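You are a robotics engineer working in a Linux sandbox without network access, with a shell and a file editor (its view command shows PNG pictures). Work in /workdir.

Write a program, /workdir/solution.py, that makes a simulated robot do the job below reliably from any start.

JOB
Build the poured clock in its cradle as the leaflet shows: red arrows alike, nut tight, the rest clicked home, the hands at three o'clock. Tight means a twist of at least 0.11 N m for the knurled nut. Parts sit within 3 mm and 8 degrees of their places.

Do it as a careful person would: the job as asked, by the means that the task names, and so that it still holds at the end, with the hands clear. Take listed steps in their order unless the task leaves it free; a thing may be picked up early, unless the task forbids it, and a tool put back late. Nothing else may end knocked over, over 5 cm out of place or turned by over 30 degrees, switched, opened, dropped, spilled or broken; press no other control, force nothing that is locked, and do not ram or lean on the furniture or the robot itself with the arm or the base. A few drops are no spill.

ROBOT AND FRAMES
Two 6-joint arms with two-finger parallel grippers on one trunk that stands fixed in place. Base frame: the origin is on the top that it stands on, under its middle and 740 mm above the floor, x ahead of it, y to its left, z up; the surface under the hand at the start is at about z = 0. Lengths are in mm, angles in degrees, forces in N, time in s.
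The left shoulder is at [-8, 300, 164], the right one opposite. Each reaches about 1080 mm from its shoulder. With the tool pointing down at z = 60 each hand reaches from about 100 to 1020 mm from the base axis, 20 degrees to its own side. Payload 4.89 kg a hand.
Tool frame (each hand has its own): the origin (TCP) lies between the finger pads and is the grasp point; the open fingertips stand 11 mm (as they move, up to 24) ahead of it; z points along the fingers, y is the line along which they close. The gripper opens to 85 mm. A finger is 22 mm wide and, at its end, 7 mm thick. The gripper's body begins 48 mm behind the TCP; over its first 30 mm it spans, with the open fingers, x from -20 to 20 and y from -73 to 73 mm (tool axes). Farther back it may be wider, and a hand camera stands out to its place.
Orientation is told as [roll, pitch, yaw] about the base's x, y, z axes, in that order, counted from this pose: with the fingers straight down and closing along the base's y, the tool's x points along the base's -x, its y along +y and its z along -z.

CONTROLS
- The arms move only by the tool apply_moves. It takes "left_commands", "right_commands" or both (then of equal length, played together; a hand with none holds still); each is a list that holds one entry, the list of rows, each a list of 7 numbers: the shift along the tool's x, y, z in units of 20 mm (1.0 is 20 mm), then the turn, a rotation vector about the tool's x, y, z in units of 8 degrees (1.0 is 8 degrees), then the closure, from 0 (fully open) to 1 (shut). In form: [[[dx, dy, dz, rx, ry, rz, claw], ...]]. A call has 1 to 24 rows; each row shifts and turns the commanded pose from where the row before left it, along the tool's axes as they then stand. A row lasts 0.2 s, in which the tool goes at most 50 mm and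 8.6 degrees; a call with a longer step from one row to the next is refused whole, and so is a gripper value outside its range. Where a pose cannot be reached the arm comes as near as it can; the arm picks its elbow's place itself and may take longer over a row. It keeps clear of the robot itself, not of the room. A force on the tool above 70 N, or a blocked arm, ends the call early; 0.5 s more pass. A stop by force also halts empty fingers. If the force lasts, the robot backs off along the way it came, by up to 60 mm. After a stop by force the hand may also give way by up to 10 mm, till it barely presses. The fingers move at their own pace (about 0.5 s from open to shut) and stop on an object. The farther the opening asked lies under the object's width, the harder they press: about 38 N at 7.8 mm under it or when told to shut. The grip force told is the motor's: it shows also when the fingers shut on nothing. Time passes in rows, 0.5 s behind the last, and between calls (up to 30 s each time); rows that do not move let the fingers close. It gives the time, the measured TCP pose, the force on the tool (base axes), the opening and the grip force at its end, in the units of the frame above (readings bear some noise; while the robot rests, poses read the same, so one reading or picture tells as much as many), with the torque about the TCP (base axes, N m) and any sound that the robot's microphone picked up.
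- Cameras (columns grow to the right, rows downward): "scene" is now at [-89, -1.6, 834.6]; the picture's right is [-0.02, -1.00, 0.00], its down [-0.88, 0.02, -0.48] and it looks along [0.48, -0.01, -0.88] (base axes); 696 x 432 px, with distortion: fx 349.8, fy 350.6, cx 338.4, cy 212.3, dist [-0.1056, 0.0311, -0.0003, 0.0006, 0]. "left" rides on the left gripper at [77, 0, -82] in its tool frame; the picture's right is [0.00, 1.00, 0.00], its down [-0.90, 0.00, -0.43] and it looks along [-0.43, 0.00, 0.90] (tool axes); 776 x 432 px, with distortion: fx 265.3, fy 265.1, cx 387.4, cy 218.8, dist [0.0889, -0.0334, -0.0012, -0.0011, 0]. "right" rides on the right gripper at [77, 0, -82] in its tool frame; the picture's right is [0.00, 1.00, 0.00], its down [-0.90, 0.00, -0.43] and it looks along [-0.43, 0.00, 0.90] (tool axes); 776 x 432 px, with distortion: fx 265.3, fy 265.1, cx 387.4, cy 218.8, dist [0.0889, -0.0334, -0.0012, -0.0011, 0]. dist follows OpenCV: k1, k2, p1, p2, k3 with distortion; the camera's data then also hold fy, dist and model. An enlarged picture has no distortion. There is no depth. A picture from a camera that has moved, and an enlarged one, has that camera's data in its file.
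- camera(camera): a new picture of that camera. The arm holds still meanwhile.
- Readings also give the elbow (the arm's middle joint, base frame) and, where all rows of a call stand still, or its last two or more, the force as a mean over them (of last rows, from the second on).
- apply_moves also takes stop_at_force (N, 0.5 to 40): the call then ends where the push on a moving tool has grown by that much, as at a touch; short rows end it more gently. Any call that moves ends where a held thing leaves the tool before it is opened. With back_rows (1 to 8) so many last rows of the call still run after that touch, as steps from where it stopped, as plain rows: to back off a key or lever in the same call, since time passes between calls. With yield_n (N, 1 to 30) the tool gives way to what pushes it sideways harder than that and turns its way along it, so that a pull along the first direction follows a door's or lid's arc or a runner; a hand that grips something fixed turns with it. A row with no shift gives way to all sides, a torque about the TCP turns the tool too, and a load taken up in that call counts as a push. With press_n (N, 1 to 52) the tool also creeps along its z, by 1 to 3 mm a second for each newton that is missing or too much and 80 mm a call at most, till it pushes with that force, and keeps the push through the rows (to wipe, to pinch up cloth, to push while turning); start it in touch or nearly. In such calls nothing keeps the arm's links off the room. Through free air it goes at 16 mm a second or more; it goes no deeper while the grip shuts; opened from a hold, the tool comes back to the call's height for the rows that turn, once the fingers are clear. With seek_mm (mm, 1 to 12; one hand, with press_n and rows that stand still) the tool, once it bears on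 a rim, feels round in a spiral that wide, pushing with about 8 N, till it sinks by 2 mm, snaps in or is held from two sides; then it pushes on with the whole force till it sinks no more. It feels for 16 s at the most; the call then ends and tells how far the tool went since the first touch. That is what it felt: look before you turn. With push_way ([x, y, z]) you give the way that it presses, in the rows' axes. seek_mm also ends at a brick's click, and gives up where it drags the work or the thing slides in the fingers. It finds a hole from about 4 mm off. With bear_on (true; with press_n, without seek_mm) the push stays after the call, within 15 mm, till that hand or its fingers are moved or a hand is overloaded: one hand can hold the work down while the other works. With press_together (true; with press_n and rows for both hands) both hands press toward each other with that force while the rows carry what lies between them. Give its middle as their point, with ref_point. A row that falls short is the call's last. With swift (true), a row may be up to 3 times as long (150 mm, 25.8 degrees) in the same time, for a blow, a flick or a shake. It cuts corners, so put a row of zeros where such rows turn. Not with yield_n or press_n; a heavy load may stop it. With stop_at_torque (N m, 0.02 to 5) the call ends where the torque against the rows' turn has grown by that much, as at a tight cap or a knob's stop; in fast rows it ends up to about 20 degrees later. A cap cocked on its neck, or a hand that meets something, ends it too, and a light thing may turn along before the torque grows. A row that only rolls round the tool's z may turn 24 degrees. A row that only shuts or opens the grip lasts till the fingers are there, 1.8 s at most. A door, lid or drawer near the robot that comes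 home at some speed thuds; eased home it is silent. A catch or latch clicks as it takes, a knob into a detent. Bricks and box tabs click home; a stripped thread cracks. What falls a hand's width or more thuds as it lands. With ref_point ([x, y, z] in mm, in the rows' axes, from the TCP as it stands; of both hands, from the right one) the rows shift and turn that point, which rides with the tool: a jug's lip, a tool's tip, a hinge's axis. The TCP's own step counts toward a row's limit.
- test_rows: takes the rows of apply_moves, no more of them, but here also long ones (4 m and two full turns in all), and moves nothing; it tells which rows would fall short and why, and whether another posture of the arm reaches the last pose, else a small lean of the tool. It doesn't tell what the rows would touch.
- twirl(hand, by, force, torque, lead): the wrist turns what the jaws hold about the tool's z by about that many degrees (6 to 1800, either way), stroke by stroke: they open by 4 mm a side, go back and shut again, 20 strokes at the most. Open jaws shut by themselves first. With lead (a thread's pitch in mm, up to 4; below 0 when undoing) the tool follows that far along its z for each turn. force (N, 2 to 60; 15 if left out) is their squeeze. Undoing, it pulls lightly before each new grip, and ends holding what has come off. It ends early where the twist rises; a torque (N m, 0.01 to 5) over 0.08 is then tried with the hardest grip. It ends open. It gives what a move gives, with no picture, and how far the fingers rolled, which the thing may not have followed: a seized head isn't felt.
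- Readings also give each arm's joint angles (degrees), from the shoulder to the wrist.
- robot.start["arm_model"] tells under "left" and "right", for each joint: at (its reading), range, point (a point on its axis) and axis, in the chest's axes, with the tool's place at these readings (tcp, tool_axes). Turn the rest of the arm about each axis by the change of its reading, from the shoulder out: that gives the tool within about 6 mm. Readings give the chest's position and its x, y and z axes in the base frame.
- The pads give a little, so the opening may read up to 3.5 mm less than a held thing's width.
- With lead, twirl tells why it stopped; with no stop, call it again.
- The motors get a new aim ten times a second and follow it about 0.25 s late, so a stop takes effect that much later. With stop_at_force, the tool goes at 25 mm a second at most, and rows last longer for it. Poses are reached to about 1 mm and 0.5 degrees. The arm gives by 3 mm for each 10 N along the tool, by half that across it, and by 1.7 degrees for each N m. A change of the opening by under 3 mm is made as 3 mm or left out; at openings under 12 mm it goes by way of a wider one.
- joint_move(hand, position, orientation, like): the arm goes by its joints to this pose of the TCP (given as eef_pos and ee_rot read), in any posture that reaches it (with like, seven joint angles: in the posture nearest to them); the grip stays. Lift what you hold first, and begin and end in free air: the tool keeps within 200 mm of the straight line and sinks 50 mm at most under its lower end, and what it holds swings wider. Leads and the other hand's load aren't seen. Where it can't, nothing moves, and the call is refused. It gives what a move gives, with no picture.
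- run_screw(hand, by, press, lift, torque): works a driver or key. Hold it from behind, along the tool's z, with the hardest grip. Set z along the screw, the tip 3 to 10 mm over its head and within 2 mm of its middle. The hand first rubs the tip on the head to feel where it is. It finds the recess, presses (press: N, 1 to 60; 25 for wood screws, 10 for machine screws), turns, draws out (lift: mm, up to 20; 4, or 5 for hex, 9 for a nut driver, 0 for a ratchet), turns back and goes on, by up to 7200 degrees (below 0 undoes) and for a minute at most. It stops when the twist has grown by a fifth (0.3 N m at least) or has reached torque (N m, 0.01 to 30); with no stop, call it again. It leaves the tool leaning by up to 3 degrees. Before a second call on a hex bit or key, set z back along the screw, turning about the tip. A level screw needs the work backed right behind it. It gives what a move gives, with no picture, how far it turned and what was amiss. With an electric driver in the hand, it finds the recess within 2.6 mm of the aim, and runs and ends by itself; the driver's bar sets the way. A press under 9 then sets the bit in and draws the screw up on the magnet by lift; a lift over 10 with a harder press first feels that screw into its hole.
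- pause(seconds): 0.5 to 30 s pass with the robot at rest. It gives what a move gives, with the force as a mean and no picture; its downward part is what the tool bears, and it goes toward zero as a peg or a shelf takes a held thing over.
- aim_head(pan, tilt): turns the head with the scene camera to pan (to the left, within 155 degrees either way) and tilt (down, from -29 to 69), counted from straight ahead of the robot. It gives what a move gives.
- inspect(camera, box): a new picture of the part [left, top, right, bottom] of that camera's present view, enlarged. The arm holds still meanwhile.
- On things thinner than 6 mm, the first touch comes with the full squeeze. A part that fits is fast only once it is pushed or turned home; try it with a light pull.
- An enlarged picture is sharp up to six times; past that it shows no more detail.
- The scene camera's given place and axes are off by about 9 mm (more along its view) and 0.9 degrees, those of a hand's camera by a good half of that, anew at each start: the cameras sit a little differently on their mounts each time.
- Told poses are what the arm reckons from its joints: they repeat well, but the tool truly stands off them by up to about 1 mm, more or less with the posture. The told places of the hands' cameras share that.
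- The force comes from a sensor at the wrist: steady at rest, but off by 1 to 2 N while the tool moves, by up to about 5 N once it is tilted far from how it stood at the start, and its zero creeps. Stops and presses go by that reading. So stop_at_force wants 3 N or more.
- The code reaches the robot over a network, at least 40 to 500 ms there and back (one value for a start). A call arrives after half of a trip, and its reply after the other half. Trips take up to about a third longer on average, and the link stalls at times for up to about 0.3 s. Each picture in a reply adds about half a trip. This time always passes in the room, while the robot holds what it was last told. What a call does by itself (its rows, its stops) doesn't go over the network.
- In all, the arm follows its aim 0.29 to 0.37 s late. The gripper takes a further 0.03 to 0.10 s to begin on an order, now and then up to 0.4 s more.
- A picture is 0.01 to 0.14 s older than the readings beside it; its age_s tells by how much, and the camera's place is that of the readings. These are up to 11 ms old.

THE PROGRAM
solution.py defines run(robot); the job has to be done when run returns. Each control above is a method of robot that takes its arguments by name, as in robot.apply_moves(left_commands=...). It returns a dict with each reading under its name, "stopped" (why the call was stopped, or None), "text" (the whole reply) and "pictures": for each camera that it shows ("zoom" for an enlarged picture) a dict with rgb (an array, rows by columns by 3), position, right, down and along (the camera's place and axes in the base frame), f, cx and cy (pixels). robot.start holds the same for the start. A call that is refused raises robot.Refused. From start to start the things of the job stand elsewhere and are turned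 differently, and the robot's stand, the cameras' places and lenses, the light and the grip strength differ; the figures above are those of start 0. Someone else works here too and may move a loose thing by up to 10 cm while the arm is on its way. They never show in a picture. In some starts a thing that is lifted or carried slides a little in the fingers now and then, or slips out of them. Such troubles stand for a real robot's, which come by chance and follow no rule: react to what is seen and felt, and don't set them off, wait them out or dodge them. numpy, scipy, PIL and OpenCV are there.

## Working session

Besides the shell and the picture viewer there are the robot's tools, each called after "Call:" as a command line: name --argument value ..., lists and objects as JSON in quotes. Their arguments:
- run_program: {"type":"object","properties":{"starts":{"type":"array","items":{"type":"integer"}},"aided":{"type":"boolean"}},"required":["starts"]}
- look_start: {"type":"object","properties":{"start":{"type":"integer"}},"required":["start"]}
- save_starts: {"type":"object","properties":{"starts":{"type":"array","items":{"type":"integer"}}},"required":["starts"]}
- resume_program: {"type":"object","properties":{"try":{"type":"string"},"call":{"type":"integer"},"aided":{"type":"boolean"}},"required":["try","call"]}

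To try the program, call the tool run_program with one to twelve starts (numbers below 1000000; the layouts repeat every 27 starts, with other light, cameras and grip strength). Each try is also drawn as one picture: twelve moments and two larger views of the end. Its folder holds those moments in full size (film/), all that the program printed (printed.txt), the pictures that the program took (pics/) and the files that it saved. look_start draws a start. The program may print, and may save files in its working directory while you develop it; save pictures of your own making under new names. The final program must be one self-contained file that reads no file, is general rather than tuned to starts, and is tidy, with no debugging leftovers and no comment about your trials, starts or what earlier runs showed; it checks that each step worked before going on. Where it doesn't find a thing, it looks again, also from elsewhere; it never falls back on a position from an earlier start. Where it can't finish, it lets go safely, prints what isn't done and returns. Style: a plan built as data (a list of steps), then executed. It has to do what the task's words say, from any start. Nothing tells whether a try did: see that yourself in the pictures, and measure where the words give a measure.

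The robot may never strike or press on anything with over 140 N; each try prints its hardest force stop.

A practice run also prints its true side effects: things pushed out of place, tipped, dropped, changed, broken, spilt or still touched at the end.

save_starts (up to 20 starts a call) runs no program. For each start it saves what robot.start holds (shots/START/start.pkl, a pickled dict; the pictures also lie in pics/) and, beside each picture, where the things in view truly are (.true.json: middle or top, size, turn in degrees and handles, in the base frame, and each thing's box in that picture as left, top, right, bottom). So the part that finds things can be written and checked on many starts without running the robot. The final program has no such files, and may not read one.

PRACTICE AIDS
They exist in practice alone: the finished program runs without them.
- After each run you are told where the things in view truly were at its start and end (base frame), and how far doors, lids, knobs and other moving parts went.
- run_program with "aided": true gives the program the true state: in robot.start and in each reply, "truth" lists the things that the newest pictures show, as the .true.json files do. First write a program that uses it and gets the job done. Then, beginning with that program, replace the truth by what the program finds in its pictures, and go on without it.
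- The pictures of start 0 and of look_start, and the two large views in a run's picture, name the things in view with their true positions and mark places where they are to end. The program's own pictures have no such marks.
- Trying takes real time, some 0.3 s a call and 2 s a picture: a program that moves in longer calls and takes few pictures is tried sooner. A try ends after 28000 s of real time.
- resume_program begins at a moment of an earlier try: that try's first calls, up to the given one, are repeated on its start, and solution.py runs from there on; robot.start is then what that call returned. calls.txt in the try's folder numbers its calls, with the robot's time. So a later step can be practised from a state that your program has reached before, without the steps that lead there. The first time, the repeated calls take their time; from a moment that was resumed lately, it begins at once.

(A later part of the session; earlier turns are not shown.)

```bash
cd /workdir; cat src/45_scout.py
```

```text
# ---------------------------------------------------------------- looking for things

class Scout:
    """Takes the hand cameras round the table and keeps the model of the room up to date."""

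    HIGH = [vec(10, 0, 245)]
    OVER_CLOCK = [vec(45, 0, 170)]
    ASKANCE = [vec(25, 0, 110)]
    CLOSE = [vec(25, -50, 100), vec(25, 50, 100)]

    def __init__(self, rig):
        self.rig = rig
        self.room = None
        self.rounds = 0
        self.side = 0.0
        self.leads = []
        self.nothing_at = []

    def overview(self, tilt):
        """A picture of the table from the head, with the arms out of its way."""
        rig = self.rig
        for hand in HANDS:
            rig.park(hand)
        rig.call("aim_head", pan=0, tilt=tilt)
        rig.lens["scene"] = View.of(rig.call("camera", camera="scene")["pictures"]["scene"])
        return rig.look("scene", vec(330, 0, 0), 1.7)

    def find_fixtures(self):
        """Finds rack and cradle, and on the way how the hand cameras truly sit."""
        for tilt in (64, 58, 69):
            view = self.overview(tilt)
            rack = rack_in(view, flat_pose(vec(300, -100, RACK_TOP), 0), (220, 380), 1.4)[0]
            if rack is not None:
                break
        else:
            raise Trouble("the rack does not show")
        rack = Pose(at_height(rack.p, RACK_TOP), rack.R)
        centre = cradle_in(view, flat_pose(at_height(rack.to_base(vec(30, 230, 0)), PLATE_TOP), 0), 90)
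        rig, sightings = self.rig, []
        rig.tall = Room(rack, flat_pose(at_height(centre, 0), rack.yaw), []).tall
        for hand in HANDS:
            rig.park(OTHER[hand])
            sightings += self.sight_rack(hand, rack)
        mounts, rack = adjust_mounts(sightings, rack)
        rig.correction.update(mounts)
        self.room = Room(rack, flat_pose(at_height(centre, 0), rack.yaw), rig.arms.values())
        cradles = []
        for yaw in (90, -90, 0, 180):
            hand, _ = self.stand_over(at_height(centre, 50), self.OVER_CLOCK, yaw)
            cradles += filter(None, [cradle_from(rig.look(hand, centre, 1.2), centre)])
            if len(cradles) == 2:
                self.room = Room(rack, between(*cradles, 0.5), rig.arms.values())
                return self.find_leaflet()
        raise Trouble("the cradle does not show clearly")

    def find_leaflet(self):
        """Narrows the space that is kept clear for the leaflet to where it truly stands."""
        rig, room = self.rig, self.room
        around = flat_pose(room.cradle.to_base(vec(190, -25, 0)), room.cradle.yaw)
        for yaw in (0, 30):
            hand, _ = self.stand_over(around.to_base(vec(-100, 0, 0)), self.HIGH, yaw)
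            if foot := leaflet_in(rig.look(hand, around.p, 1.1), around):
                room.leaflet = leaflet_at(foot, LEAFLET_HALF + 6)
                break
        rig.tall = room.tall

    def sight_rack(self, hand, rack):
        sightings = []
        for yaw, pitch, height in ((90, 0, 135), (0, 0, 110), (0, 20, 140), (-90, 0, 135), (-180, 0, 110),
                                   (-45, 0, 120), (45, 20, 150), (135, -20, 120), (-135, 20, 150)):
            pose = holding(vec(45, 0, height), rack.p, tool_axes(yaw * SIDE[hand], pitch))
            path = len(sightings) < 5 and self.rig.arms[hand].can_take(pose) and self.rig.route(hand, pose)
            if path:
                self.rig.follow(hand, path, rest=2)
                view = self.rig.look(hand, rack.p, 1.7)
                holes = rack_sighting(view, rack)
                sightings += [(hand, view, *holes)] if holes else []
        if len(sightings) < 3:
            raise Trouble(f"the {hand} camera does not see the rack's holes")
        return sightings

    def stand_over(self, point, offsets, yaw=0.0):
        """Brings a hand to the first of some poses that have a point at these offsets, in as plain sight as can be."""
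        rig, choices = self.rig, []
        for (rank, hand), pitch, swing in product(enumerate(rig.by_nearness(point)), (0, 20, 40, -20, -36), range(-180, 180, 30)):
            poses = [holding(offset, point, tool_axes(yaw + swing, pitch)) for offset in offsets]
            hidden = max(self.room.hidden(rig.camera_at(hand, pose).camera.p, point + circle(5, 6)) for pose in poses)
            choices.append((1500 * hidden + 350 * rank + max(3.5 * pitch, -10 * pitch) + abs(swing), hand, poses))
        choices.sort(key=lambda choice: choice[0])
        for _, hand, poses in islice((choice for choice in choices if self.suits(*choice[1:])), 16):
            rig.park(OTHER[hand])
            if path := rig.route(hand, poses[0], poses[1:]):
                rig.follow(hand, path, rest=2)
                return hand, poses
        raise Trouble(f"no camera gets a view of {point.round()}")

    def suits(self, hand, poses):
        solids, points = self.room.walls + [self.room.table], hand_skin(round(self.rig.gap(hand)), 10)
        return all(self.rig.reaches(hand, pose, solids) and clearance(solids, pose.to_base(points)).min() > 15 for pose in poses)

    def find_face(self):
        """Measures the face where it was last seen, else wherever it is near the cradle."""
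        room = self.room
        places = [room.face.p] if room.face else []
        places += [room.cradle.to_base(vec(x, y, FACE_TOP)) for x, y in ((20, 260), (-120, 330), (60, 420), (0, 0), (-120, -150), (60, -250))]
        for place, yaw in product(places, (0, -60)):
            known = room.face is not None and place is room.face.p
            hand, _ = self.stand_over(place, self.OVER_CLOCK, yaw)
            view = self.rig.look(hand, place, 1.3 if known else 1.0)
            rough = face_in(view, flat_pose(place, 0), 130 if known else 240, 1.0 if known else 1.3)
            if rough is None:
                continue
            if apart(rough.p, place) > 25 or not known:
                hand, _ = self.stand_over(rough.p, self.OVER_CLOCK, yaw)
                view = self.rig.look(hand, rough.p, 1.3)
            face, rings = face_from_rings([view], rough)
            if rings >= 6 and (face := by_arrow(view, face)):
                room.face = face
                return face
        raise Trouble("the face is nowhere to be seen")

    def find_face_by_markers(self):
        """Measures the face in the cradle by its four large markers."""
        hand, _ = self.stand_over(self.room.face.p, self.OVER_CLOCK, self.side)
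        face = face_from_markers(self.rig.look(hand, self.room.face.p, 1.3), self.room.face)
        if face is None:
            raise Trouble("the large markers do not all show in their places")
        self.room.shift_face(face)
        return face

    def find_socket(self, hand, point):
        """Where a socket is now, as the face can turn a little on the shaft and with the movement in its nest."""
        face, ring = self.room.face, ring_near(self.rig.look(hand, point, 3.0), flat_pose(point, 0))
        if ring is None:
            return point
        self.room.shift_face(face.turned(turn(UP, bearing(ring - face.p) - bearing(point - face.p)), face.p))
        return ring

    def find_blade(self, hand, kind, hub):
        """By how much a hand of the clock is turned away from a pose over the face; None if it does not show."""
        return blade_in(self.rig.look(hand, hub.to_base(vec(30, 0, 0)), 2.0), kind, hub)

    def scan(self, hand, centre, zoom, reach=400.0, faintest=0.5):
        """Brings the list of loose parts up to date for what a hand's camera sees from where it is."""
        rig, room = self.rig, self.room
        view, own = rig.look(hand, centre, zoom), [Solid.box(rig.pose(hand), *spans) for spans in fingers(rig.gap(hand))]
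        on_face = centre[2] > FACE_TOP - 3
        sweep = Sweep.of_face(view, room, own) if on_face else Sweep.of_table(view, centre, room, own)
        room.things = [thing for thing in room.things if not sweep.misses(thing)]
        for thing in room.things:
            sweep.hide(thing.solids)
        for blobs in sweep.blobs(faintest):
            point, kinds = blobs[0].point, room.still_loose([kind for blob in blobs for kind in blob.kinds])
            if not kinds or not room.within(point) or apart(point, centre) > reach:
                continue
            size = 2 * max(kind.reach for kind in kinds) + 45
            close = rig.look(hand, point, np.clip(1.63 * norm(point - view.camera.p) / size, 1, 6))
            for blob in blobs:
                if thing := identify(room, [close], blob):
                    room.add(thing)
                    sweep.hide(thing.solids)
                    break

    def survey_spots(self):
        """Places to look at, one round over the table; each round looks from another side and between the last."""
        cradle, odd = self.room.cradle.p, self.rounds % 2
        rows = [(cradle[0] + 90 - 60 * odd, (130, -110, -380)), (cradle[0] - 120 - 60 * odd, (-380, -110, 130))]
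        spots = [vec(x, cradle[1] + y + (130 * odd if y > 0 else -60 * odd), 0) for x, ys in rows for y in ys]
        return spots + [vec(50 - 50 * odd, 170, 0), vec(50 - 50 * odd, -170, 0)]

    def survey(self, done=lambda: False):
        """Goes once round the table, or until what is wanted has turned up."""
        yaw, spots = (0, 100, -100, 180)[self.rounds % 4], self.survey_spots()
        self.rounds += not done()
        for spot in sorted(spots, key=lambda spot: self.rig.by_nearness(spot)[0]):
            if done():
                return
            try:
                hand, _ = self.stand_over(spot, self.HIGH, yaw)
            except Trouble:
                continue
            self.scan(hand, spot, 1.4)

    def look_round(self, point, yaws):
        """Scans a place from several sides."""
        for yaw in yaws:
            with suppress(Trouble):
                hand, _ = self.stand_over(at_height(point, max(point[2], 50)), self.OVER_CLOCK, yaw)
                self.scan(hand, point, 1.2)

    def look_under_face(self, done):
        """Scans the cradle's plate slantwise between the posts, until what is wanted has turned up."""
        for angle in range(15, 360, 60):
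            spot = self.room.cradle.to_base(62 * heading(angle) + (PLATE_TOP + 6) * UP)
            with suppress(Trouble):
                if not done():
                    self.scan(self.stand_over(spot, self.ASKANCE, angle + 180)[0], spot, 2.2, 70, faintest=0.25)

    def examine(self, thing):
        """Looks closely from two sides at a part and at what lies round it; None if it is not there."""
        rig, room, middle = self.rig, self.room, thing.middle
        long = thing.kind not in SMALL_KINDS
        side = self.side + 110 * self.letdowns(thing)
        hand, poses = self.stand_over(middle, [offset + long * 30 * UP for offset in self.CLOSE], side)
        zoom = 2.2 if long else 4.0
        views = [rig.look(hand, middle, zoom)]
        rig.move(hand, poses[1], rest=2)
        views.append(rig.look(hand, middle, zoom))
        room.forget(thing)
        kinds = [MOVEMENT] if thing.kind is MOVEMENT else POINTERS if long else SMALL_KINDS
        found = identify(room, views[::-1], Blob(middle, kinds, thing.pose.yaw + np.arange(-8, 9, 4) if kinds is POINTERS else None))
        if found:
            room.add(found)
        else:
            self.nothing_at.append(middle)
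        self.scan(hand, middle, 1.2, thing.kind.reach + 70 if found else 400)
        return found and room.add(found)

    def letdowns(self, thing):
        """How often a close look has found nothing where a part now seems to be."""
        return sum(norm(point - thing.middle) < 10 for point in self.nothing_at)

    def still_there(self, hand, thing):
        """Whether a hand's camera sees a part where it was measured, or at least cannot tell."""
        kind, view = thing.kind, self.rig.look(hand, thing.middle, 4.0 if thing.kind in SMALL_KINDS else 2.0)
        if self.room.hidden(view.camera.p, thing.middle + circle(3, 4)):
            return True
        patch = Patch(view, thing.middle, kind.reach + 8, 0.28 * max(1.0, kind.reach / 25))
        fit, pose = refine(kind, thing.pose, [patch], vec(2, 2, 0.3, 1, 1, 10))
        return fit > 0.7 * thing.fit and norm(pose.to_base(kind.middle) - thing.middle) < 2

    def each(self, wanted):
        """Yields the wanted ones of the parts that are known, one after the other and freshly measured."""
        done = []
        for _ in range(16):
            things = [thing for thing in self.room.things if wanted(thing) and thing not in done and self.letdowns(thing) < 3]
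            if not things:
                return
            done.append(min(things, key=lambda thing: (self.letdowns(thing), thing.sure, -thing.fit)))
            try:
                done.append(self.examine(done[-1]))
            except Trouble:
                continue
            if done[-1] and wanted(done[-1]):
                yield done[-1]

    def search(self, kind):
        """Looks for a part of a kind: where one was lost, among those that may have been mistaken, then all round."""
        def known():
            return any(thing.kind is kind and not self.letdowns(thing) for thing in self.room.things)

        while self.leads and not known():
            lead = self.leads.pop()
            for place in [at_height(lead, 0), self.room.face.p][::1 if apart(lead, self.room.face.p) > FACE_RADIUS else -1]:
                self.look_round(place, (yaw for yaw in (self.side, self.side + 150) if not known()))
        if not known():
            list(self.each(lambda thing: not thing.sure and thing.kind.colour == kind.colour and not known()))
        self.survey(known)
        self.look_round(self.room.face.p, [self.side] * (not known()))
        if apart(self.room.face.p, self.room.cradle.p) < 20:
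            self.look_under_face(known)
```

```bash
cd /workdir; cat src/50_plan.py
```

```text
# ---------------------------------------------------------------- planning grips

@dataclass(eq=False)
class Hold:
    """A way for the pads to bear on a part, in the part's frame.

    They must cover at least so much of a line that runs midway between them. They close across the part's axis
    unless a direction is given. To fit the part or pass it on, they must keep within the free heights.
    """

    width: float
    line: np.ndarray
    least: float
    free: tuple = (-np.inf, np.inf)
    closing: np.ndarray = None
    cost: float = 0.0


def round_hold(width, low, high, least, *free):
    return Hold(width, np.outer((low, high), UP), least, free)


BODY = {SMALL: round_hold(13, 0, 8, 4, 2.0, np.inf), LARGE: round_hold(18, 0, 8, 4, 2.0, np.inf),
        NUT: round_hold(19.6, 0, 8, 4, 0.8, np.inf), WASHER: round_hold(24, -3, 3, 2.2, -7.0, np.inf),
        CAP: round_hold(12, 0, 6, 3.5, 0.8, np.inf), MOVEMENT: round_hold(56, 0, 16, 6, 2.5, np.inf),
        HOUR_HAND: round_hold(16, 0, 6.5, 3.5, 0.8, np.inf), MINUTE_HAND: round_hold(16, 0, 6.5, 3.5, 0.8, np.inf)}
BY_THE_PEG = round_hold(6, -6, 0, 3.5, -np.inf, -1.4)
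BY_THE_BUSH = replace(round_hold(7.8, 18, 38, 10, 17.5, np.inf), cost=4)
PITCHES = (0, 12, -12, 24, -24, 36, -36, 48, -48)
STEEP_PITCHES = (*PITCHES, 58, 66)
REST_PITCHES = np.arange(-42, 61, 6)


def any_holds(thing):
    """All holds by which a part can be lifted, never mind how it then sits in the fingers."""
    kind = thing.kind
    holds = [replace(BODY[kind], free=(-np.inf, np.inf))] + [BY_THE_PEG] * (kind in MARKERS) + [BY_THE_BUSH] * (kind is MOVEMENT)
    if abs(thing.tilt - 90) < 15:
        across = unit(np.cross(UP, thing.pose.R[2]))
        for skew in np.radians((15, 30, 45, 60, 75, 90, 105, 120, 135, 150, 165)):
            closing, along = across * np.cos(skew) + UP * np.sin(skew), UP * np.cos(skew) - across * np.sin(skew)
            depths = kind.points @ closing
            ends = np.array([kind.points[edge].mean(0) for edge in (depths < depths.min() + 0.3, depths > depths.max() - 0.3)])
            length = np.ptp(ends @ along) + 3
            holds.append(Hold(np.ptp(depths), ends.mean(0) + np.outer((-length / 2, length / 2), along), length - 0.1,
                              closing=closing, cost=1 + 2.5 * abs(np.sin(2 * skew))))
    return holds


@dataclass
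class Grip:
    """A tool pose at which to shut the fingers from a gap, and the part's pose in the tool after that."""

    pose: Pose
    held: Pose
    hold: Hold
    gap: float
    near: Pose = None
    away: Pose = None

    @property
    def slant(self):
        """Angle between the fingers and the part's axis."""
        return lean_of(-self.held.R[:, 2])

    def tool_for(self, pose):
        """The tool pose that brings the held part to a pose."""
        return holding(self.held.p, pose.p, pose.R @ self.held.R.T)


def head_grip(kind):
    """The grip in which a hand takes a marker squarely by its head."""
    hold = BODY[kind]
    return Grip(None, Pose((tip_ahead(hold.width) + hold.free[0] + 0.5) * UP, tool_down(0).T), hold, hold.width + 11)


def grip_yaws(thing, hold):
    if hold.closing is not None:
        return bearing(thing.pose.R @ hold.closing) + vec(-90, 90)
    if thing.kind.symmetry and thing.tilt < 25 and hold is not BY_THE_BUSH:
        return thing.pose.yaw + np.arange(0, 360, 90 if thing.kind.symmetry == 4 else 180)
    if min(thing.tilt, 180 - thing.tilt) < 9:
        return np.arange(0, 360, 15)
    return bearing(thing.pose.R[:, 2]) + vec(0, 180)


def grips_with(obstacles, thing, hold, axes, play):
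    """Yields the best few grips with these tool axes and so much play on either side of the part, with their costs."""
    part = axes.T @ thing.pose.R
    if hold.closing is None:
        part = Rotation.from_rotvec(np.cross(part[:, 2], unit(part[:, 2] * (1, 0, 1)))).as_matrix() @ part
    tip, centre, line = tip_ahead(hold.width), hold.line.mean(0), part @ (hold.line[1] - hold.line[0])
    overlap = 2.6 if hold.closing is None else 1.6
    places = np.array([(x, 0, tip - depth) for x in range(-14, 15) for depth in np.arange(-1, 13, 0.4)])
    spots = (places[:, None, None] + np.linspace(-0.5, 0.5, 17)[:, None, None] * line
             + np.outer((-overlap, overlap, -3.8, 3.8, -5, 5), unit(np.cross(line, vec(0, 1, 0)))))
    on_pad = (np.abs(spots[..., 0]) <= PAD / 2) & (spots[..., 2] <= tip)
    corners = np.array([(x, 0, z) for x in (-PAD / 2, PAD / 2) for z in (tip, tip - 30)])
    heights = (corners - places[:, None]) @ part[:, 2] + centre[2]
    good = ((on_pad[..., :2].all(-1).mean(1) * norm(line) >= hold.least)
            & (heights.min(1) >= hold.free[0]) & (heights.max(1) <= hold.free[1]))
    places, cover, gap = places[good], on_pad[good].mean((1, 2)), hold.width + 2 * play
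    origins = thing.pose.to_base(centre) - places @ axes.T
    points = finger_skin(round(gap), round(hold.width)) @ axes.T
    for sample in (points[::47], points[::7], points):
        clear = clearances(obstacles, sample + UP, origins, 1.5) > 1.45 if len(places) else []
        places, cover, origins = places[clear], cover[clear], origins[clear]
    if not len(places):
        return
    cost = 10 * (1 - cover) + 0.05 * np.abs(places[:, 0]) + 1.2 * (3.4 - clearances(obstacles, points[::2], origins + 3 * UP, 3.4))
    for low, high in ((-14, -5), (-4, 4), (5, 14)):
        choice = np.flatnonzero((places[:, 0] >= low) & (places[:, 0] <= high))
        if len(choice):
            i = choice[cost[choice].argmin()]
            yield cost[i], Grip(Pose(origins[i], axes), Pose(places[i] - part @ centre, part), hold, gap)


def awkwardness(kind, axis):
    """For each of the REST_PITCHES, a cost of putting down a part that has its axis so in the tool.

    A part is of use upright, a marker also on its side, a ring also upside down; else on its side is halfway there.
    """
    angles = np.radians(REST_PITCHES)
    tilts = np.degrees(np.arccos(np.clip(axis[0] * np.sin(angles) - axis[2] * np.cos(angles), -1, 1)))
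    attitudes = {0: 0, 90: 0 if kind in MARKERS else 30, 180: 0 if kind in (NUT, WASHER) else 170}
    costs = [cost + np.interp(np.abs(tilts - tilt), (0, 8, 180), (0, 1, 170)) for tilt, cost in attitudes.items()]
    return np.min(costs, axis=0) + np.abs(REST_PITCHES) / 30


def settings(kind, grip):
    """Ways to put a held part down, as cost, pitch and the tool's height; the best first."""
    ups = np.array([tool_axes(0, pitch)[2] for pitch in REST_PITCHES]).T
    lowest = (grip.held.to_base(kind.points) @ ups).min(0)
    drops = np.maximum(lowest - (finger_skin(round(grip.gap), round(grip.hold.width)) @ ups).min(0) + 0.6, 0)
    return sorted(zip(awkwardness(kind, grip.held.R[:, 2]) + 0.4 * drops, REST_PITCHES, drops - lowest))


class Agenda:
    """A search that does the cheapest piece of work first; a piece may note further work, or a result."""

    def __init__(self):
        self.queue, self.order = [], counter()

    def note(self, cost, work, *arguments):
        heapq.heappush(self.queue, (cost, next(self.order), work, arguments))

    def results(self):
        while self.queue:
            cost, _, work, arguments = heapq.heappop(self.queue)
            if work:
                work(cost, *arguments)
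            else:
                yield arguments


class Planner:
    """Chooses hands, grips and places that the arms can reach and the room allows."""

    def __init__(self, rig, room):
        self.rig, self.room = rig, room
        self.failed = []
        self.pushed_from = []

    def round(self, thing, reach):
        return [solid for solid in self.room.obstacles(thing) if solid.distance(thing.middle) < thing.kind.reach + reach]

    def eludes(self, thing):
        """Whether the fingers have missed a part more than once where it lies."""
        return sum(apart(pose.p, thing.middle) < 25 for pose in self.failed) > 1

    def allows(self, hand, pose, gap, but=None, rise=0.0):
        """Whether a hand can be at a pose, and come down to it from higher up."""
        obstacles = self.room.obstacles(but)
        if not all(self.rig.reaches(hand, pose.shifted(height * UP), obstacles) for height in {0, rise}):
            return False
        points = pose.to_base(hand_skin(round(gap), 3))
        return swept(obstacles, points) > 0.2 and swept(obstacles, points + 3 * UP, rise * UP) > 0.8

    def with_ways(self, hand, thing, grip):
        """The grip with a pose to come in from and one to go out to, or None where there is no such way."""
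        if not self.allows(hand, grip.pose, grip.gap, thing):
            return None
        obstacles, back = self.room.obstacles(thing), -grip.pose.R[:, 2]
        points = grip.pose.to_base(hand_skin(round(grip.gap), 3)) + 2 * UP

        def open_to(shift):
            return self.allows(hand, grip.pose.shifted(shift), grip.gap, thing, rise=70) and swept(obstacles, points, shift) > 0.8

        back = next(filter(open_to, (45 * back, 85 * back)), None)
        if back is None:
            return None
        load = thing.pose.to_base(thing.kind.points) + 2 * UP
        least = min(swept(obstacles, load) - 0.3, 1.0)
        for out in [25 * UP, back] + [2 * UP + 45 * heading(angle) for angle in range(0, 360, 30)]:
            if min(swept(obstacles, load, out), swept(obstacles, load + out, 90 * UP)) > least and open_to(out):
                return replace(grip, near=grip.pose.shifted(back), away=grip.pose.shifted(out))
        return None

    def picks(self, thing, holds, pitches, bias=lambda axes: 0, drawback=lambda hand, grip: 0):
        """Yields hands with grips that they can make, best first.

        Bias gives a further cost of the tool's axes; drawback gives one of the whole grip, or None to rule it out.
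        """
        obstacles, agenda = self.round(thing, 80), Agenda()

        def place(cost, hold, axes, play):
            rough = holding(20 * UP, thing.middle, axes)
            hands = [hand for hand, arm in self.rig.arms.items() if arm.room(rough) > 0 and arm.leeway(rough) > -15]
            for (more, grip), hand in product(grips_with(obstacles, thing, hold, axes, play) if hands else [], hands):
                tried = sum(norm(pose.p - grip.pose.p) < 8 and abs(pose.R[:, 1] @ axes[:, 1]) > 0.9 for pose in self.failed)
                agenda.note(cost + more + 1.5 * tried + apart(thing.middle, self.rig.arms[hand].base) / 400, check, hand, grip)

        def check(cost, hand, grip):
            if (more := drawback(hand, grip)) is not None:
                agenda.note(cost + more, find_ways, hand, grip)

        def find_ways(cost, hand, grip):
            if grip := self.with_ways(hand, thing, grip):
                agenda.note(cost + 0.05 * max(20 - self.rig.arms[hand].leeway(grip.pose), 0), None, hand, grip)

        for hold in holds:
            for yaw, pitch, play in product(grip_yaws(thing, hold), pitches, (4.5, 3.0)):
                axes = tool_axes(yaw, pitch)
                agenda.note(hold.cost + bias(axes) + 0.08 * abs(pitch) + 0.004 * abs(wrap(yaw)) + 4.5 - play, place, hold, axes, play)
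        return agenda.results()

    def gains(self, thing, shifts):
        """For shifts of a part along a line over its floor, how much better it would lie there; 0 past an obstacle."""
        higher = [solid for solid in self.round(thing, 150) if solid.top > thing.foot + 3]
        gaps = clearances(higher, thing.pose.to_base(thing.kind.points), shifts)
        space = np.minimum(clearance(higher, thing.middle + shifts) - thing.kind.reach, 30)
        remote = np.linalg.norm(thing.middle + shifts - self.room.cradle.p * (1, 0, 0), axis=1)
        gain = space - 0.1 * remote - 0.05 * np.linalg.norm(shifts, axis=1)
        return (gain - gain[0]) * (np.minimum.accumulate(gaps) > min(gaps[0] - 0.3, 1.0))

    def behind(self, thing, way):
        """Yields poses, each with a cost, in which shut fingertips stand ready to push a part along a way."""
        points, across = thing.pose.to_base(thing.kind.points), np.cross(UP, way)
        heights = {floor.top + 1 for floor in self.room.floors
                   if thing.foot - 3 < floor.top < points[:, 2].max() - 3 and floor.distance(thing.middle) < 45}
        rear = thing.middle + (((points - thing.middle) @ way).min() - 4) * way
        leans = [(0, 0), *product((15, 30), range(0, 360, 45))]
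        for (lean, towards), swing in product(leans, (90, -90, 0, 180)):
            axes = turn(heading(bearing(way) + towards + 90), lean) @ tool_down(bearing(way) + swing)
            tips = finger_skin(0, 0) @ axes.T
            tips = tips[tips[:, 2] < tips[:, 2].min() + 9]
            front = (tips @ way).max() * way + (tips @ across).mean() * across + tips[:, 2].min() * UP
            for height, aside in product({*heights, thing.middle[2] - 2}, (0, 5, -5, 8.5, -8.5) if swing % 180 else (0, 4, -4)):
                cost = 0.1 * lean + 0.4 * abs(aside) + 0.3 * height
                yield cost, Pose(at_height(rear + aside * across, height) - front, axes)

    def pushes(self, thing):
        """Yields hands, poses of their shut fingertips, and shifts from there that push a part into the open; best first."""
        nearest, obstacles = self.round(thing, 50), self.round(thing, 150)
        lengths, agenda = np.arange(0, 80, 4), Agenda()

        def stroke(cost, start, way, gains):
            points = start.to_base(hand_skin(0, 4)) + UP
            points = points[points[:, 2] < 90]
            meets = swept(thing.solids, points - UP, 30 * way) < -min(3, 0.35 * thing.kind.height)
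            if meets and clearance(nearest, points).min() > 1.45:
                free = np.minimum.accumulate(clearances(obstacles, points, np.outer(lengths + 4, way), 2.0)) > 1.45
                if (gains * free).max() > 1:
                    agenda.note(cost + gains.max() - (gains * free).max(), check, start, way * (lengths[(gains * free).argmax()] + 4))

        def check(cost, start, shift):
            for hand in self.rig.by_nearness(start.p):
                if self.allows(hand, start, 0, rise=70) and self.allows(hand, start.shifted(shift), 0, thing, rise=70):
                    agenda.note(cost, None, hand, start, shift)

        for way in circle(1, 24):
            gains = self.gains(thing, np.outer(lengths, way))
            for cost, start in self.behind(thing, way) if gains.max() > 1 else ():
                tried = sum(norm(pose.p - start.p) < 10 for pose in self.pushed_from)
                agenda.note(cost - gains.max() + 6 * tried, stroke, start, way, gains)
        return agenda.results()

    def placings(self, hand, grip, poses, rise):
        """Yields those of some poses that a hand can bring its part to, each with the lowest tool pose over it."""
        tips = grip.held.to_local(finger_skin(round(grip.gap), round(grip.hold.width)))[:, 2].min()
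        tools = [(pose, grip.tool_for(pose).shifted(max(0.6 - tips, 0) * UP)) for pose in poses]
        for pose, tool in sorted(tools, key=lambda pair: abs(lean_and_yaw(pair[1].R)[1]) - 0.3 * apart(pair[0].p, self.rig.arms[hand].base)):
            if self.allows(hand, tool, grip.gap, rise=rise):
                yield pose, tool

    def meetings(self, giver, giving, taking):
        """Yields poses for both hands to pass a marker on: close by, low and away from the clock, in case it falls."""
        rig, taker, lean = self.rig, OTHER[giver], turn(heading(0), 45 * SIDE[giver])
        axes = max((lean.T @ tool_down(yaw) for yaw in (90, -90)), key=lambda axes: axes @ giving.held.R[:, 2] @ lean @ UP)
        points = np.array(list(product(range(160, 481, 30), range(-330, 331, 30), (55, 90, 140, 200))), float)
        way, from_clock = (np.linalg.norm((points - place)[:, :2], axis=1) for place in (rig.aim[giver].p, self.room.cradle.p))
        over_stand = clearance(self.room.stands, points * (1, 1, 0)) < 15
        cost = way + 2 * points[:, 2] + 2 * np.maximum(190 - from_clock, 0) + 60 * over_stand
        obstacles, skin_points = self.room.obstacles(), hand_skin(40, 12)
        for point in points[np.argsort(cost)]:
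            offer, take = holding(giving.held.p, point, axes), holding(taking.held.p, point, lean @ tool_down(0))
            poses = (giver, offer), (taker, take), (taker, take.shifted(lean @ (65 * UP))), (giver, offer.shifted(-50 * axes[:, 2]))
            if all(clearance(obstacles, pose.to_base(skin_points)).min() > 15 and rig.reaches(hand, pose, obstacles)
                   for hand, pose in poses):
                yield offer, take

    def free_spots(self, kind, near):
        """Places on the bare table where a part is easy to take again, the best first."""
        room = self.room
        spots = np.array([room.cradle.to_base(vec(x, y, 0)) for x in range(-240, 121, 20) for y in range(-420, 421, 20)])
        others = [solid for solid in room.obstacles() if solid is not room.table]
        space = np.minimum(*(clearance(others, spots + z * UP) for z in (3, 65))) - kind.reach
        from_bases = np.array([[apart(spot, arm.base) for arm in self.rig.arms.values()] for spot in spots])
        from_cradle = np.linalg.norm(spots - room.cradle.p, axis=1)
        good = (space > 20) & (spots[:, 0] > 150) & (from_cradle > CLOCK_ZONE + 40) & (from_bases.min(1) > 255)
        cost = np.linalg.norm(spots - near, axis=1) / 100 + 0.15 * np.maximum(45 - space, 0) + np.maximum(from_bases.max(1) - 680, 0) / 40
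        return spots[good][np.argsort(cost[good])]

    def rests(self, hand, kind, grip):
        """Yields tool poses in which a hand can leave the part that it holds on the table, as usefully as it can."""
        spots = self.free_spots(kind, self.rig.aim[hand].p)[:40:4]
        for (_, pitch, height), spot, yaw in product(settings(kind, grip)[:4], spots, (0, 60, -60, 120, -120, 180)):
            axes = tool_axes(yaw, pitch)
            pose = Pose(at_height(spot - axes @ grip.held.to_base(kind.middle), height), axes)
            if self.allows(hand, pose, grip.gap, rise=70):
                yield pose
```

```bash
cd /workdir; cat src/55_handle.py src/58_face.py
```

```text
# ---------------------------------------------------------------- handling the small parts

@dataclass
class Seats:
    """The poses in which a part may be at home; it starts down lead above one and counts as in from loose above it."""

    kind: Kind
    poses: list
    lead: float
    loose: float

    @classmethod
    def round(cls, kind, points, lead, loose):
        return cls(kind, [flat_pose(point, yaw) for point in points for yaw in range(0, 360, 30)], lead, loose)


class Handler:
    """Picks parts up, passes them from hand to hand, brings them to their seats and puts them down."""

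    def __init__(self, rig, scout):
        self.rig, self.scout, self.room = rig, scout, scout.room
        self.planner = Planner(rig, scout.room)
        self.loads = {}
        self.entered = None

    def fetch(self, seats):
        """Gets a part into a hand in a grip in which it can go to one of its seats; tells which hand."""
        kind = seats.kind
        for _ in range(8):
            awkward = []
            for thing in self.scout.each(lambda thing: thing.kind is kind):
                if hand := self.take_for(thing, seats):
                    return hand
                awkward.append(thing)
            if not any(self.work_free(thing) for thing in awkward):
                self.planner.failed.clear()
                self.scout.search(kind)
        raise Trouble(f"found no {kind.name} that can be picked up")

    def take_for(self, thing, seats):
        """Takes a standing part as it stands, and a lying marker by its peg for the other hand to take its head."""
        kind, planner = thing.kind, self.planner

        def gets_home(hand, grip):
            return next(planner.placings(hand, grip, seats.poses, seats.lead), None) is not None

        def as_it_stands(hand, grip):
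            off_axis = grip.slant > 4 or abs(grip.held.p[0]) > 0.6
            blade_hidden = kind in POINTERS and grip.held.R[0, 0] < 0
            return None if kind is NUT and off_axis or not gets_home(hand, grip) else 0.06 * grip.slant + 3 * blade_hidden

        def to_pass_on(hand, grip):
            return 0.5 * (grip.held.p[0] < 0) if hand in givers else None

        if thing.tilt < 50:
            return self.take(thing, planner.picks(thing, [BODY[kind]], PITCHES, drawback=as_it_stands))
        if kind not in MARKERS or abs(thing.tilt - 90) > 12:
            return None
        givers = [hand for hand in HANDS if gets_home(OTHER[hand], head_grip(kind))]
        giver = self.take(thing, planner.picks(thing, [BY_THE_PEG], [0], drawback=to_pass_on))
        return giver and self.hand_over(giver)

    def take(self, thing, picks):
        """Makes the first of some grips that the robot has a way to; tells with which hand, or None."""
        for hand, grip in islice(picks, 0 if self.planner.eludes(thing) else 20):
            self.rig.park(OTHER[hand])
            if path := self.rig.route(hand, grip.near, [grip.pose.shifted(-5 * UP), grip.away]):
                self.rig.set_gap(hand, grip.gap)
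                self.rig.follow(hand, path, rest=2)
                self.confirm(hand, thing, grip.near)
                self.grasp(hand, thing, grip)
                return hand
        return None

    def confirm(self, hand, thing, pose):
        """Makes sure from a hand's pose just short of a part that the part has stayed where it was."""
        self.rig.settle(hand, pose)
        if not self.scout.still_there(hand, thing):
            again = self.scout.examine(thing)
            if not again or again.kind is not thing.kind or norm(again.pose.p - thing.pose.p) > 2:
                raise Trouble(f"the {thing.kind.name} is no longer where it was")
            self.rig.park(OTHER[hand])
            self.rig.travel(hand, pose, rest=2)
            self.rig.settle(hand, pose)

    def grasp(self, hand, thing, grip):
        """Goes down round a part and takes it; for a flat washer, till the fingertips touch what it lies on."""
        rig, deeper = self.rig, 2.0 * (thing.kind is WASHER and thing.tilt < 12)
        if rig.touch(hand, grip.pose.shifted(-deeper * UP), step=5) > deeper + 1.5 or not self.shut_on(hand, grip):
            self.planner.failed.append(grip.pose)
            rig.grip(hand, grip.gap)
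            rig.move(hand, grip.near, step=10)
            raise Trouble(f"the fingers did not get hold of the {thing.kind.name}")
        off = rig.pose(hand).to_local(grip.pose.p) * (thing.kind is not NUT, 0, 1)
        self.room.forget(thing)
        self.loads[hand] = thing.kind, replace(grip, held=grip.held.shifted(off))
        self.planner.failed.append(grip.pose)
        rig.move(hand, grip.away, step=8)
        self.check_load(hand)
        self.planner.failed.pop()

    def shut_on(self, hand, grip):
        """Shuts the fingers; on a washer only halfway at first, lest they ride up on it. Tells whether they hold the part."""
        rig = self.rig
        if grip.hold.width == WASHER.width:
            before = rig.force(hand)
            rig.grip(hand, grip.hold.width - 4)
            if rig.state[hand + "_finger_force"] < 8 or norm(rig.force(hand) - before) > 20:
                return False
        return self.fits(rig.grip(hand, 0), grip)

    @staticmethod
    def fits(gap, grip):
        """Whether the fingers stand as far apart as a grip should leave them."""
        return grip.hold.width - (3.6 if grip.hold.closing is None else 7.5) < gap < grip.hold.width + 2

    def check_load(self, hand):
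        kind, grip = self.loads[hand]
        if not self.fits(self.rig.gap(hand), grip):
            raise Lost(f"the {kind.name} is no longer in the fingers")

    def hand_over(self, giver):
        """Holds a marker out by its peg, head slanting up, for the other hand to take; tells that hand."""
        rig, taker = self.rig, OTHER[giver]
        kind, giving = self.loads[giver]
        taking, obstacles = head_grip(kind), self.room.obstacles()
        for offer, take in islice(self.planner.meetings(giver, giving, taking), 10):
            axis = -take.R[:, 2]
            ready = take.shifted(35 * axis)
            low_ways = (rig.route(giver, offer, height=height, solids=obstacles) for height in (60, 110))
            if path := next(filter(None, low_ways), None) or rig.route(giver, offer):
                rig.follow(giver, path, rest=2)
                if path := rig.route(taker, ready, [take]):
                    break
        else:
            raise Trouble("the hands have no place to meet")
        rig.set_gap(taker, taking.gap)
        rig.follow(taker, path, rest=2)
        rig.settle(giver, offer)
        rig.settle(taker, ready)
        self.check_load(giver)
        if rig.touch(taker, take, step=5) > 1.5 or not self.shut_on(taker, taking):
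            rig.grip(taker, taking.gap)
            rig.move(taker, ready.shifted(30 * axis), step=15)
            raise Trouble(f"the {taker} hand did not get hold of the marker's head")
        self.loads = {taker: (kind, taking)}
        rig.grip(giver, 16)
        rig.move(giver, offer.shifted(-50 * offer.R[:, 2] - 8 * axis), step=20)
        self.check_load(taker)
        return taker

    def bring_over(self, hand, seats):
        """Brings the held part over a seat as the camera shows them both; tells the seat and the tool's height in it."""
        rig, (kind, grip) = self.rig, self.loads[hand]
        rig.park(OTHER[hand])
        for home, down in islice(self.planner.placings(hand, grip, seats.poses, seats.lead), 12):
            if path := rig.route(hand, grip.tool_for(home.shifted((seats.lead + 25) * UP)), [down]):
                break
        else:
            raise Trouble(f"the {hand} hand has no way to the {kind.name}'s seat")
        rig.follow(hand, path, rest=2)
        if kind in MARKERS:
            home = Pose(self.scout.find_socket(hand, home.p), home.R)
        over = home.shifted(seats.lead * UP)
        rig.move(hand, grip.tool_for(over), step=10, rest=2)
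        rig.settle(hand, grip.tool_for(over))
        if kind in POINTERS and abs(askew := self.scout.find_blade(hand, kind, over) or 0) > 2:
            rig.settle(hand, grip.tool_for(flat_pose(over.p, over.yaw - askew)))
        self.check_load(hand)
        return home, down.p[2]

    def insert(self, hand, seats):
        """Lowers the held part into a seat, feeling for the hole where it meets a rim, and notes which seat."""
        rig = self.rig
        self.entered, height = self.bring_over(hand, seats)
        rig.clicked, axes = False, rig.aim[hand].R
        for seeks in range(4):
            rig.touch(hand, Pose(at_height(rig.aim[hand].p, height - 2), axes))
            if rig.clicked or rig.pose(hand).p[2] - height < seats.loose + 0.5 * seeks:
                return
            if seeks < 3:
                rig.press(hand, 9, rows=4, seek_mm=4)
        rig.withdraw(hand, (seats.lead + 10) * UP)
        self.check_load(hand)
        self.entered = None
        raise Trouble(f"the {seats.kind.name} does not go into its seat")

    def let_go(self, hand, shift=35 * UP):
        _, grip = self.loads.pop(hand)
        self.rig.grip(hand, grip.gap)
        self.rig.withdraw(hand, shift)

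    def set_aside(self, thing):
        """Moves a part to an open place on the table; tells whether it could be picked up at all."""
        def bias(axes):
            return awkwardness(thing.kind, thing.pose.R[:, 2] @ axes).min()

        def drawback(hand, grip):
            return settings(thing.kind, grip)[0][0] - bias(grip.pose.R)

        hand = self.take(thing, self.planner.picks(thing, any_holds(thing), STEEP_PITCHES, bias, drawback))
        if hand:
            self.put_down(hand)
        return bool(hand)

    def put_down(self, hand):
        rig, (kind, grip) = self.rig, self.loads[hand]
        rig.park(OTHER[hand])
        for pose in islice(self.planner.rests(hand, kind, grip), 20):
            if path := rig.route(hand, pose.shifted(25 * UP), [pose]):
                rig.follow(hand, path, rest=1)
                self.check_load(hand)
                rig.touch(hand, pose.shifted(-1.5 * UP), step=5)
                rig.move(hand, rig.aim[hand].shifted(0.5 * UP))
                now = rig.pose(hand)
                self.room.add(Thing(kind, Pose(now.to_base(grip.held.p), now.R @ grip.held.R)))
                return self.let_go(hand, -45 * now.R[:, 2])
        raise Trouble(f"there is no place to put the {kind.name} down")

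    def nudge(self, thing):
        """Pushes a part some way towards the open with shut fingertips; tells whether there was a way to."""
        rig = self.rig
        for hand, start, shift in islice(self.planner.pushes(thing), 12):
            over, way = start.shifted(45 * UP), unit(shift)
            rig.park(OTHER[hand])
            if path := rig.route(hand, over, [start, start.shifted(shift)]):
                rig.set_gap(hand, 0)
                rig.follow(hand, path, rest=2)
                rig.settle(hand, over)
                if rig.touch(hand, start, step=5) < 2:
                    short = rig.touch(hand, start.shifted(shift), force=8, step=2.5)
                    rig.move(hand, rig.aim[hand].shifted(-3 * way))
                    self.room.forget(thing)
                    self.room.add(Thing(thing.kind, thing.pose.shifted(shift - min(short + 4, norm(shift)) * way)))
                rig.withdraw(hand, 50 * UP)
                self.planner.failed.clear()
                self.planner.pushed_from.append(start)
                return True
        return False

    def work_free(self, thing):
        """Gets a part into the open, or else what is in its way; tells whether anything could be done."""
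        def in_the_way(other):
            return other.kind is not STRANGER and 8 < norm(other.middle - thing.middle) < other.kind.reach + 45

        return self.set_aside(thing) or self.nudge(thing) or any(self.set_aside(other) for other in self.scout.each(in_the_way))

    def empty_hands(self):
        """Puts down whatever a hand still holds, and notes where a part was lost."""
        rig = self.rig
        for hand, (kind, grip) in list(self.loads.items()):
            try:
                if rig.gap(hand) < 2:
                    raise Lost(f"the {kind.name} is gone")
                self.loads[hand], self.entered = (kind, replace(grip, hold=replace(grip.hold, width=rig.gap(hand)))), None
                self.put_down(hand)
            except Trouble as trouble:
                if not isinstance(trouble, Lost):
                    rig.touch(hand, Pose(at_height(rig.aim[hand].p, 20), rig.aim[hand].R))
                self.scout.leads.append(rig.pose(hand).p)
                self.loads.pop(hand, None)
                rig.grip(hand, grip.gap)
                rig.withdraw(hand, 35 * UP)


# ---------------------------------------------------------------- carrying the face

class FaceCarry:
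    """One trip of the face to the shaft, squeezed by its rim between the sides of both hands' open fingers."""

    GAP, LIFT, SQUEEZE = 60.0, 50.0, 14.0
    RADIUS = np.sqrt(FACE_RADIUS ** 2 - (GAP / 2) ** 2)

    def __init__(self, rig, room, goal):
        self.rig, self.planner, self.face, self.goal = rig, Planner(rig, copy(room)), room.face, goal
        self.planner.room.face = None
        self.swing, self.lean, self.side, self.radius, self.zero = 0.0, 0.0, 90.0, self.RADIUS + 8, None

    def hands(self, share, lift, aside=0 * UP):
        """Both hands' poses a share of the way along, their cameras looking inwards."""
        side = self.side + self.swing * (share - 0.5)
        centre = self.face.p + (self.goal.p - self.face.p) * share + aside + (lift - FACE_THICKNESS) * UP
        return {h: holding(vec(-PAD / 2, 0, tip_ahead(self.GAP) - 3), centre + SIDE[h] * self.radius * heading(side),
                           tool_axes(side + 180 * (h == "left"), -self.lean)) for h in HANDS}

    def paths(self, shares):
        poses = [self.hands(share, self.LIFT) for share in shares]
        return {h: [pose[h] for pose in poses] for h in HANDS}

    @property
    def shares(self):
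        return np.linspace(0, 1, int(max(apart(self.face.p, self.goal.p) / 14, abs(self.swing) / 3.5, 1)) + 2)

    def trip(self):
        """Both hands' paths from the face's place to the shaft, as close together as they may come."""
        self.radius = self.RADIUS - 10
        ends, way = (self.hands(0, 0), self.hands(1, 0)), self.paths(self.shares)
        self.radius = self.RADIUS + 8
        return {h: [ends[0][h], *way[h], ends[1][h]] for h in HANDS}

    def has_room(self):
        """Whether both hands can come down at either end of the trip, and the arms stay apart on it."""
        arms, trip = self.rig.arms, self.trip()
        return (all(arms[h].can_take(pose) for h in HANDS for pose in trip[h])
                and all(self.planner.allows(h, self.hands(share, 0)[h], self.GAP, rise=70) for share, h in product((0, 1), HANDS))
                and all(gap_between(*arms["left"].balls(left), *arms["right"].balls(right)) > 40
                        for left, right in zip(trip["left"], trip["right"])))

    def approach(self):
        """Brings the hands to opposite sides of the face, from where they can turn it as far as may be on the trip."""
        rig, wanted = self.rig, np.clip(wrap(self.goal.yaw - self.face.yaw), -90, 90)
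        sides = sorted(range(20, 161, 10), key=lambda side: abs(side - 90))
        for self.swing, self.lean, self.side in product(wanted * vec(1, 0.6, 0.3, 0), (0, 9), sides):
            with suppress(Trouble):
                if self.has_room():
                    for hand in HANDS:
                        rig.park(hand)
                    for hand in HANDS:
                        rig.set_gap(hand, self.GAP)
                        rig.travel(hand, self.hands(0, 70)[hand], rest=2)
                    if rig.can_follow(self.trip()):
                        return
        raise Trouble("the hands cannot reach round the face")

    def squeeze(self, share):
        """The smaller of the forces with which the hands press on the rim."""
        inward = heading(self.side + self.swing * (share - 0.5))
        return min(SIDE[h] * (self.rig.force(h) - self.zero[h]) @ inward for h in HANDS)

    def take(self):
        rig = self.rig
        seen, rings = face_from_rings([rig.look(hand, self.face.p, 1.2) for hand in HANDS], self.face)
        if rings < 6 or apart(seen.p, self.face.p) > 3:
            raise Trouble("the face is no longer where it was")
        rig.move_both(self.hands(0, 25), 25)
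        if rig.move_both(self.hands(0, 0), 5, rest=2, stop_at_force=6):
            raise Trouble("the fingers met something beside the face")
        self.zero = {h: rig.force(h) for h in HANDS}
        for self.radius in self.RADIUS + vec(1, -1, -3, -4, -5, -6, -7, -8, -9):
            rig.move_both(self.hands(0, 0), 1.5, rest=2)
            if self.squeeze(0) > self.SQUEEZE:
                return
        raise Trouble("the hands get no hold on the face")

    def lower(self, share, aside=0 * UP):
        """Lets the face down till it bears on something, where the hands give way by themselves."""
        self.rig.move_both(self.hands(share, -3, aside), 4, stop_at_force=6)

    def threads(self, aside):
        """Lets the face down over the tip of the shaft without easing the squeeze; tells whether the tip found the hole."""
        borne = []
        for lift in (self.LIFT - 4, 41, 37, 33):
            self.rig.move_both(self.hands(1, lift, aside), 2, rest=2)
            borne.append(sum(self.rig.force(h)[2] for h in HANDS))
            if borne[-1] - borne[0] > 7:
                self.rig.move_both(self.hands(1, self.LIFT - 4, aside), 4)
                return False
        return True

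    def carry(self):
        rig = self.rig
        rig.move_both(self.hands(0, self.LIFT), 8, rest=2)
        if self.squeeze(0) < self.SQUEEZE / 2:
            raise Trouble("the face did not come along")
        stopped = rig.play(self.paths(self.shares[1:]), rest=2)
        if stopped or self.squeeze(1) < self.SQUEEZE / 3:
            raise Trouble("the face did not arrive over the shaft")
        for aside in [0 * UP, *circle(3, 6)]:
            if self.threads(aside):
                return self.lower(1, aside)
        raise Trouble("the face does not go over the shaft")

    def take_back(self):
        """Returns the face from wherever it has got to on its way."""
        middle = (self.rig.aim["left"].p + self.rig.aim["right"].p) / 2
        share = min(self.shares, key=lambda share: apart(self.face.p + (self.goal.p - self.face.p) * share, middle))
        self.rig.move_both(self.hands(share, self.LIFT), 8)
        self.rig.play(self.paths(self.shares[self.shares <= share][::-1]))
        self.lower(0)

    def let_go(self):
        rig = self.rig
        rig.play({h: [Pose(rig.aim[h].to_base(vec(out, 0, 0)), rig.aim[h].R) for out in (1, 2, 3, 5, 8, 12, 16)] for h in HANDS})
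        rig.move_both({h: rig.aim[h].shifted(80 * UP) for h in HANDS}, 30)

    def run(self):
        self.approach()
        try:
            self.take()
            try:
                self.carry()
            except Trouble:
                self.take_back()
                raise
        finally:
            self.let_go()
```

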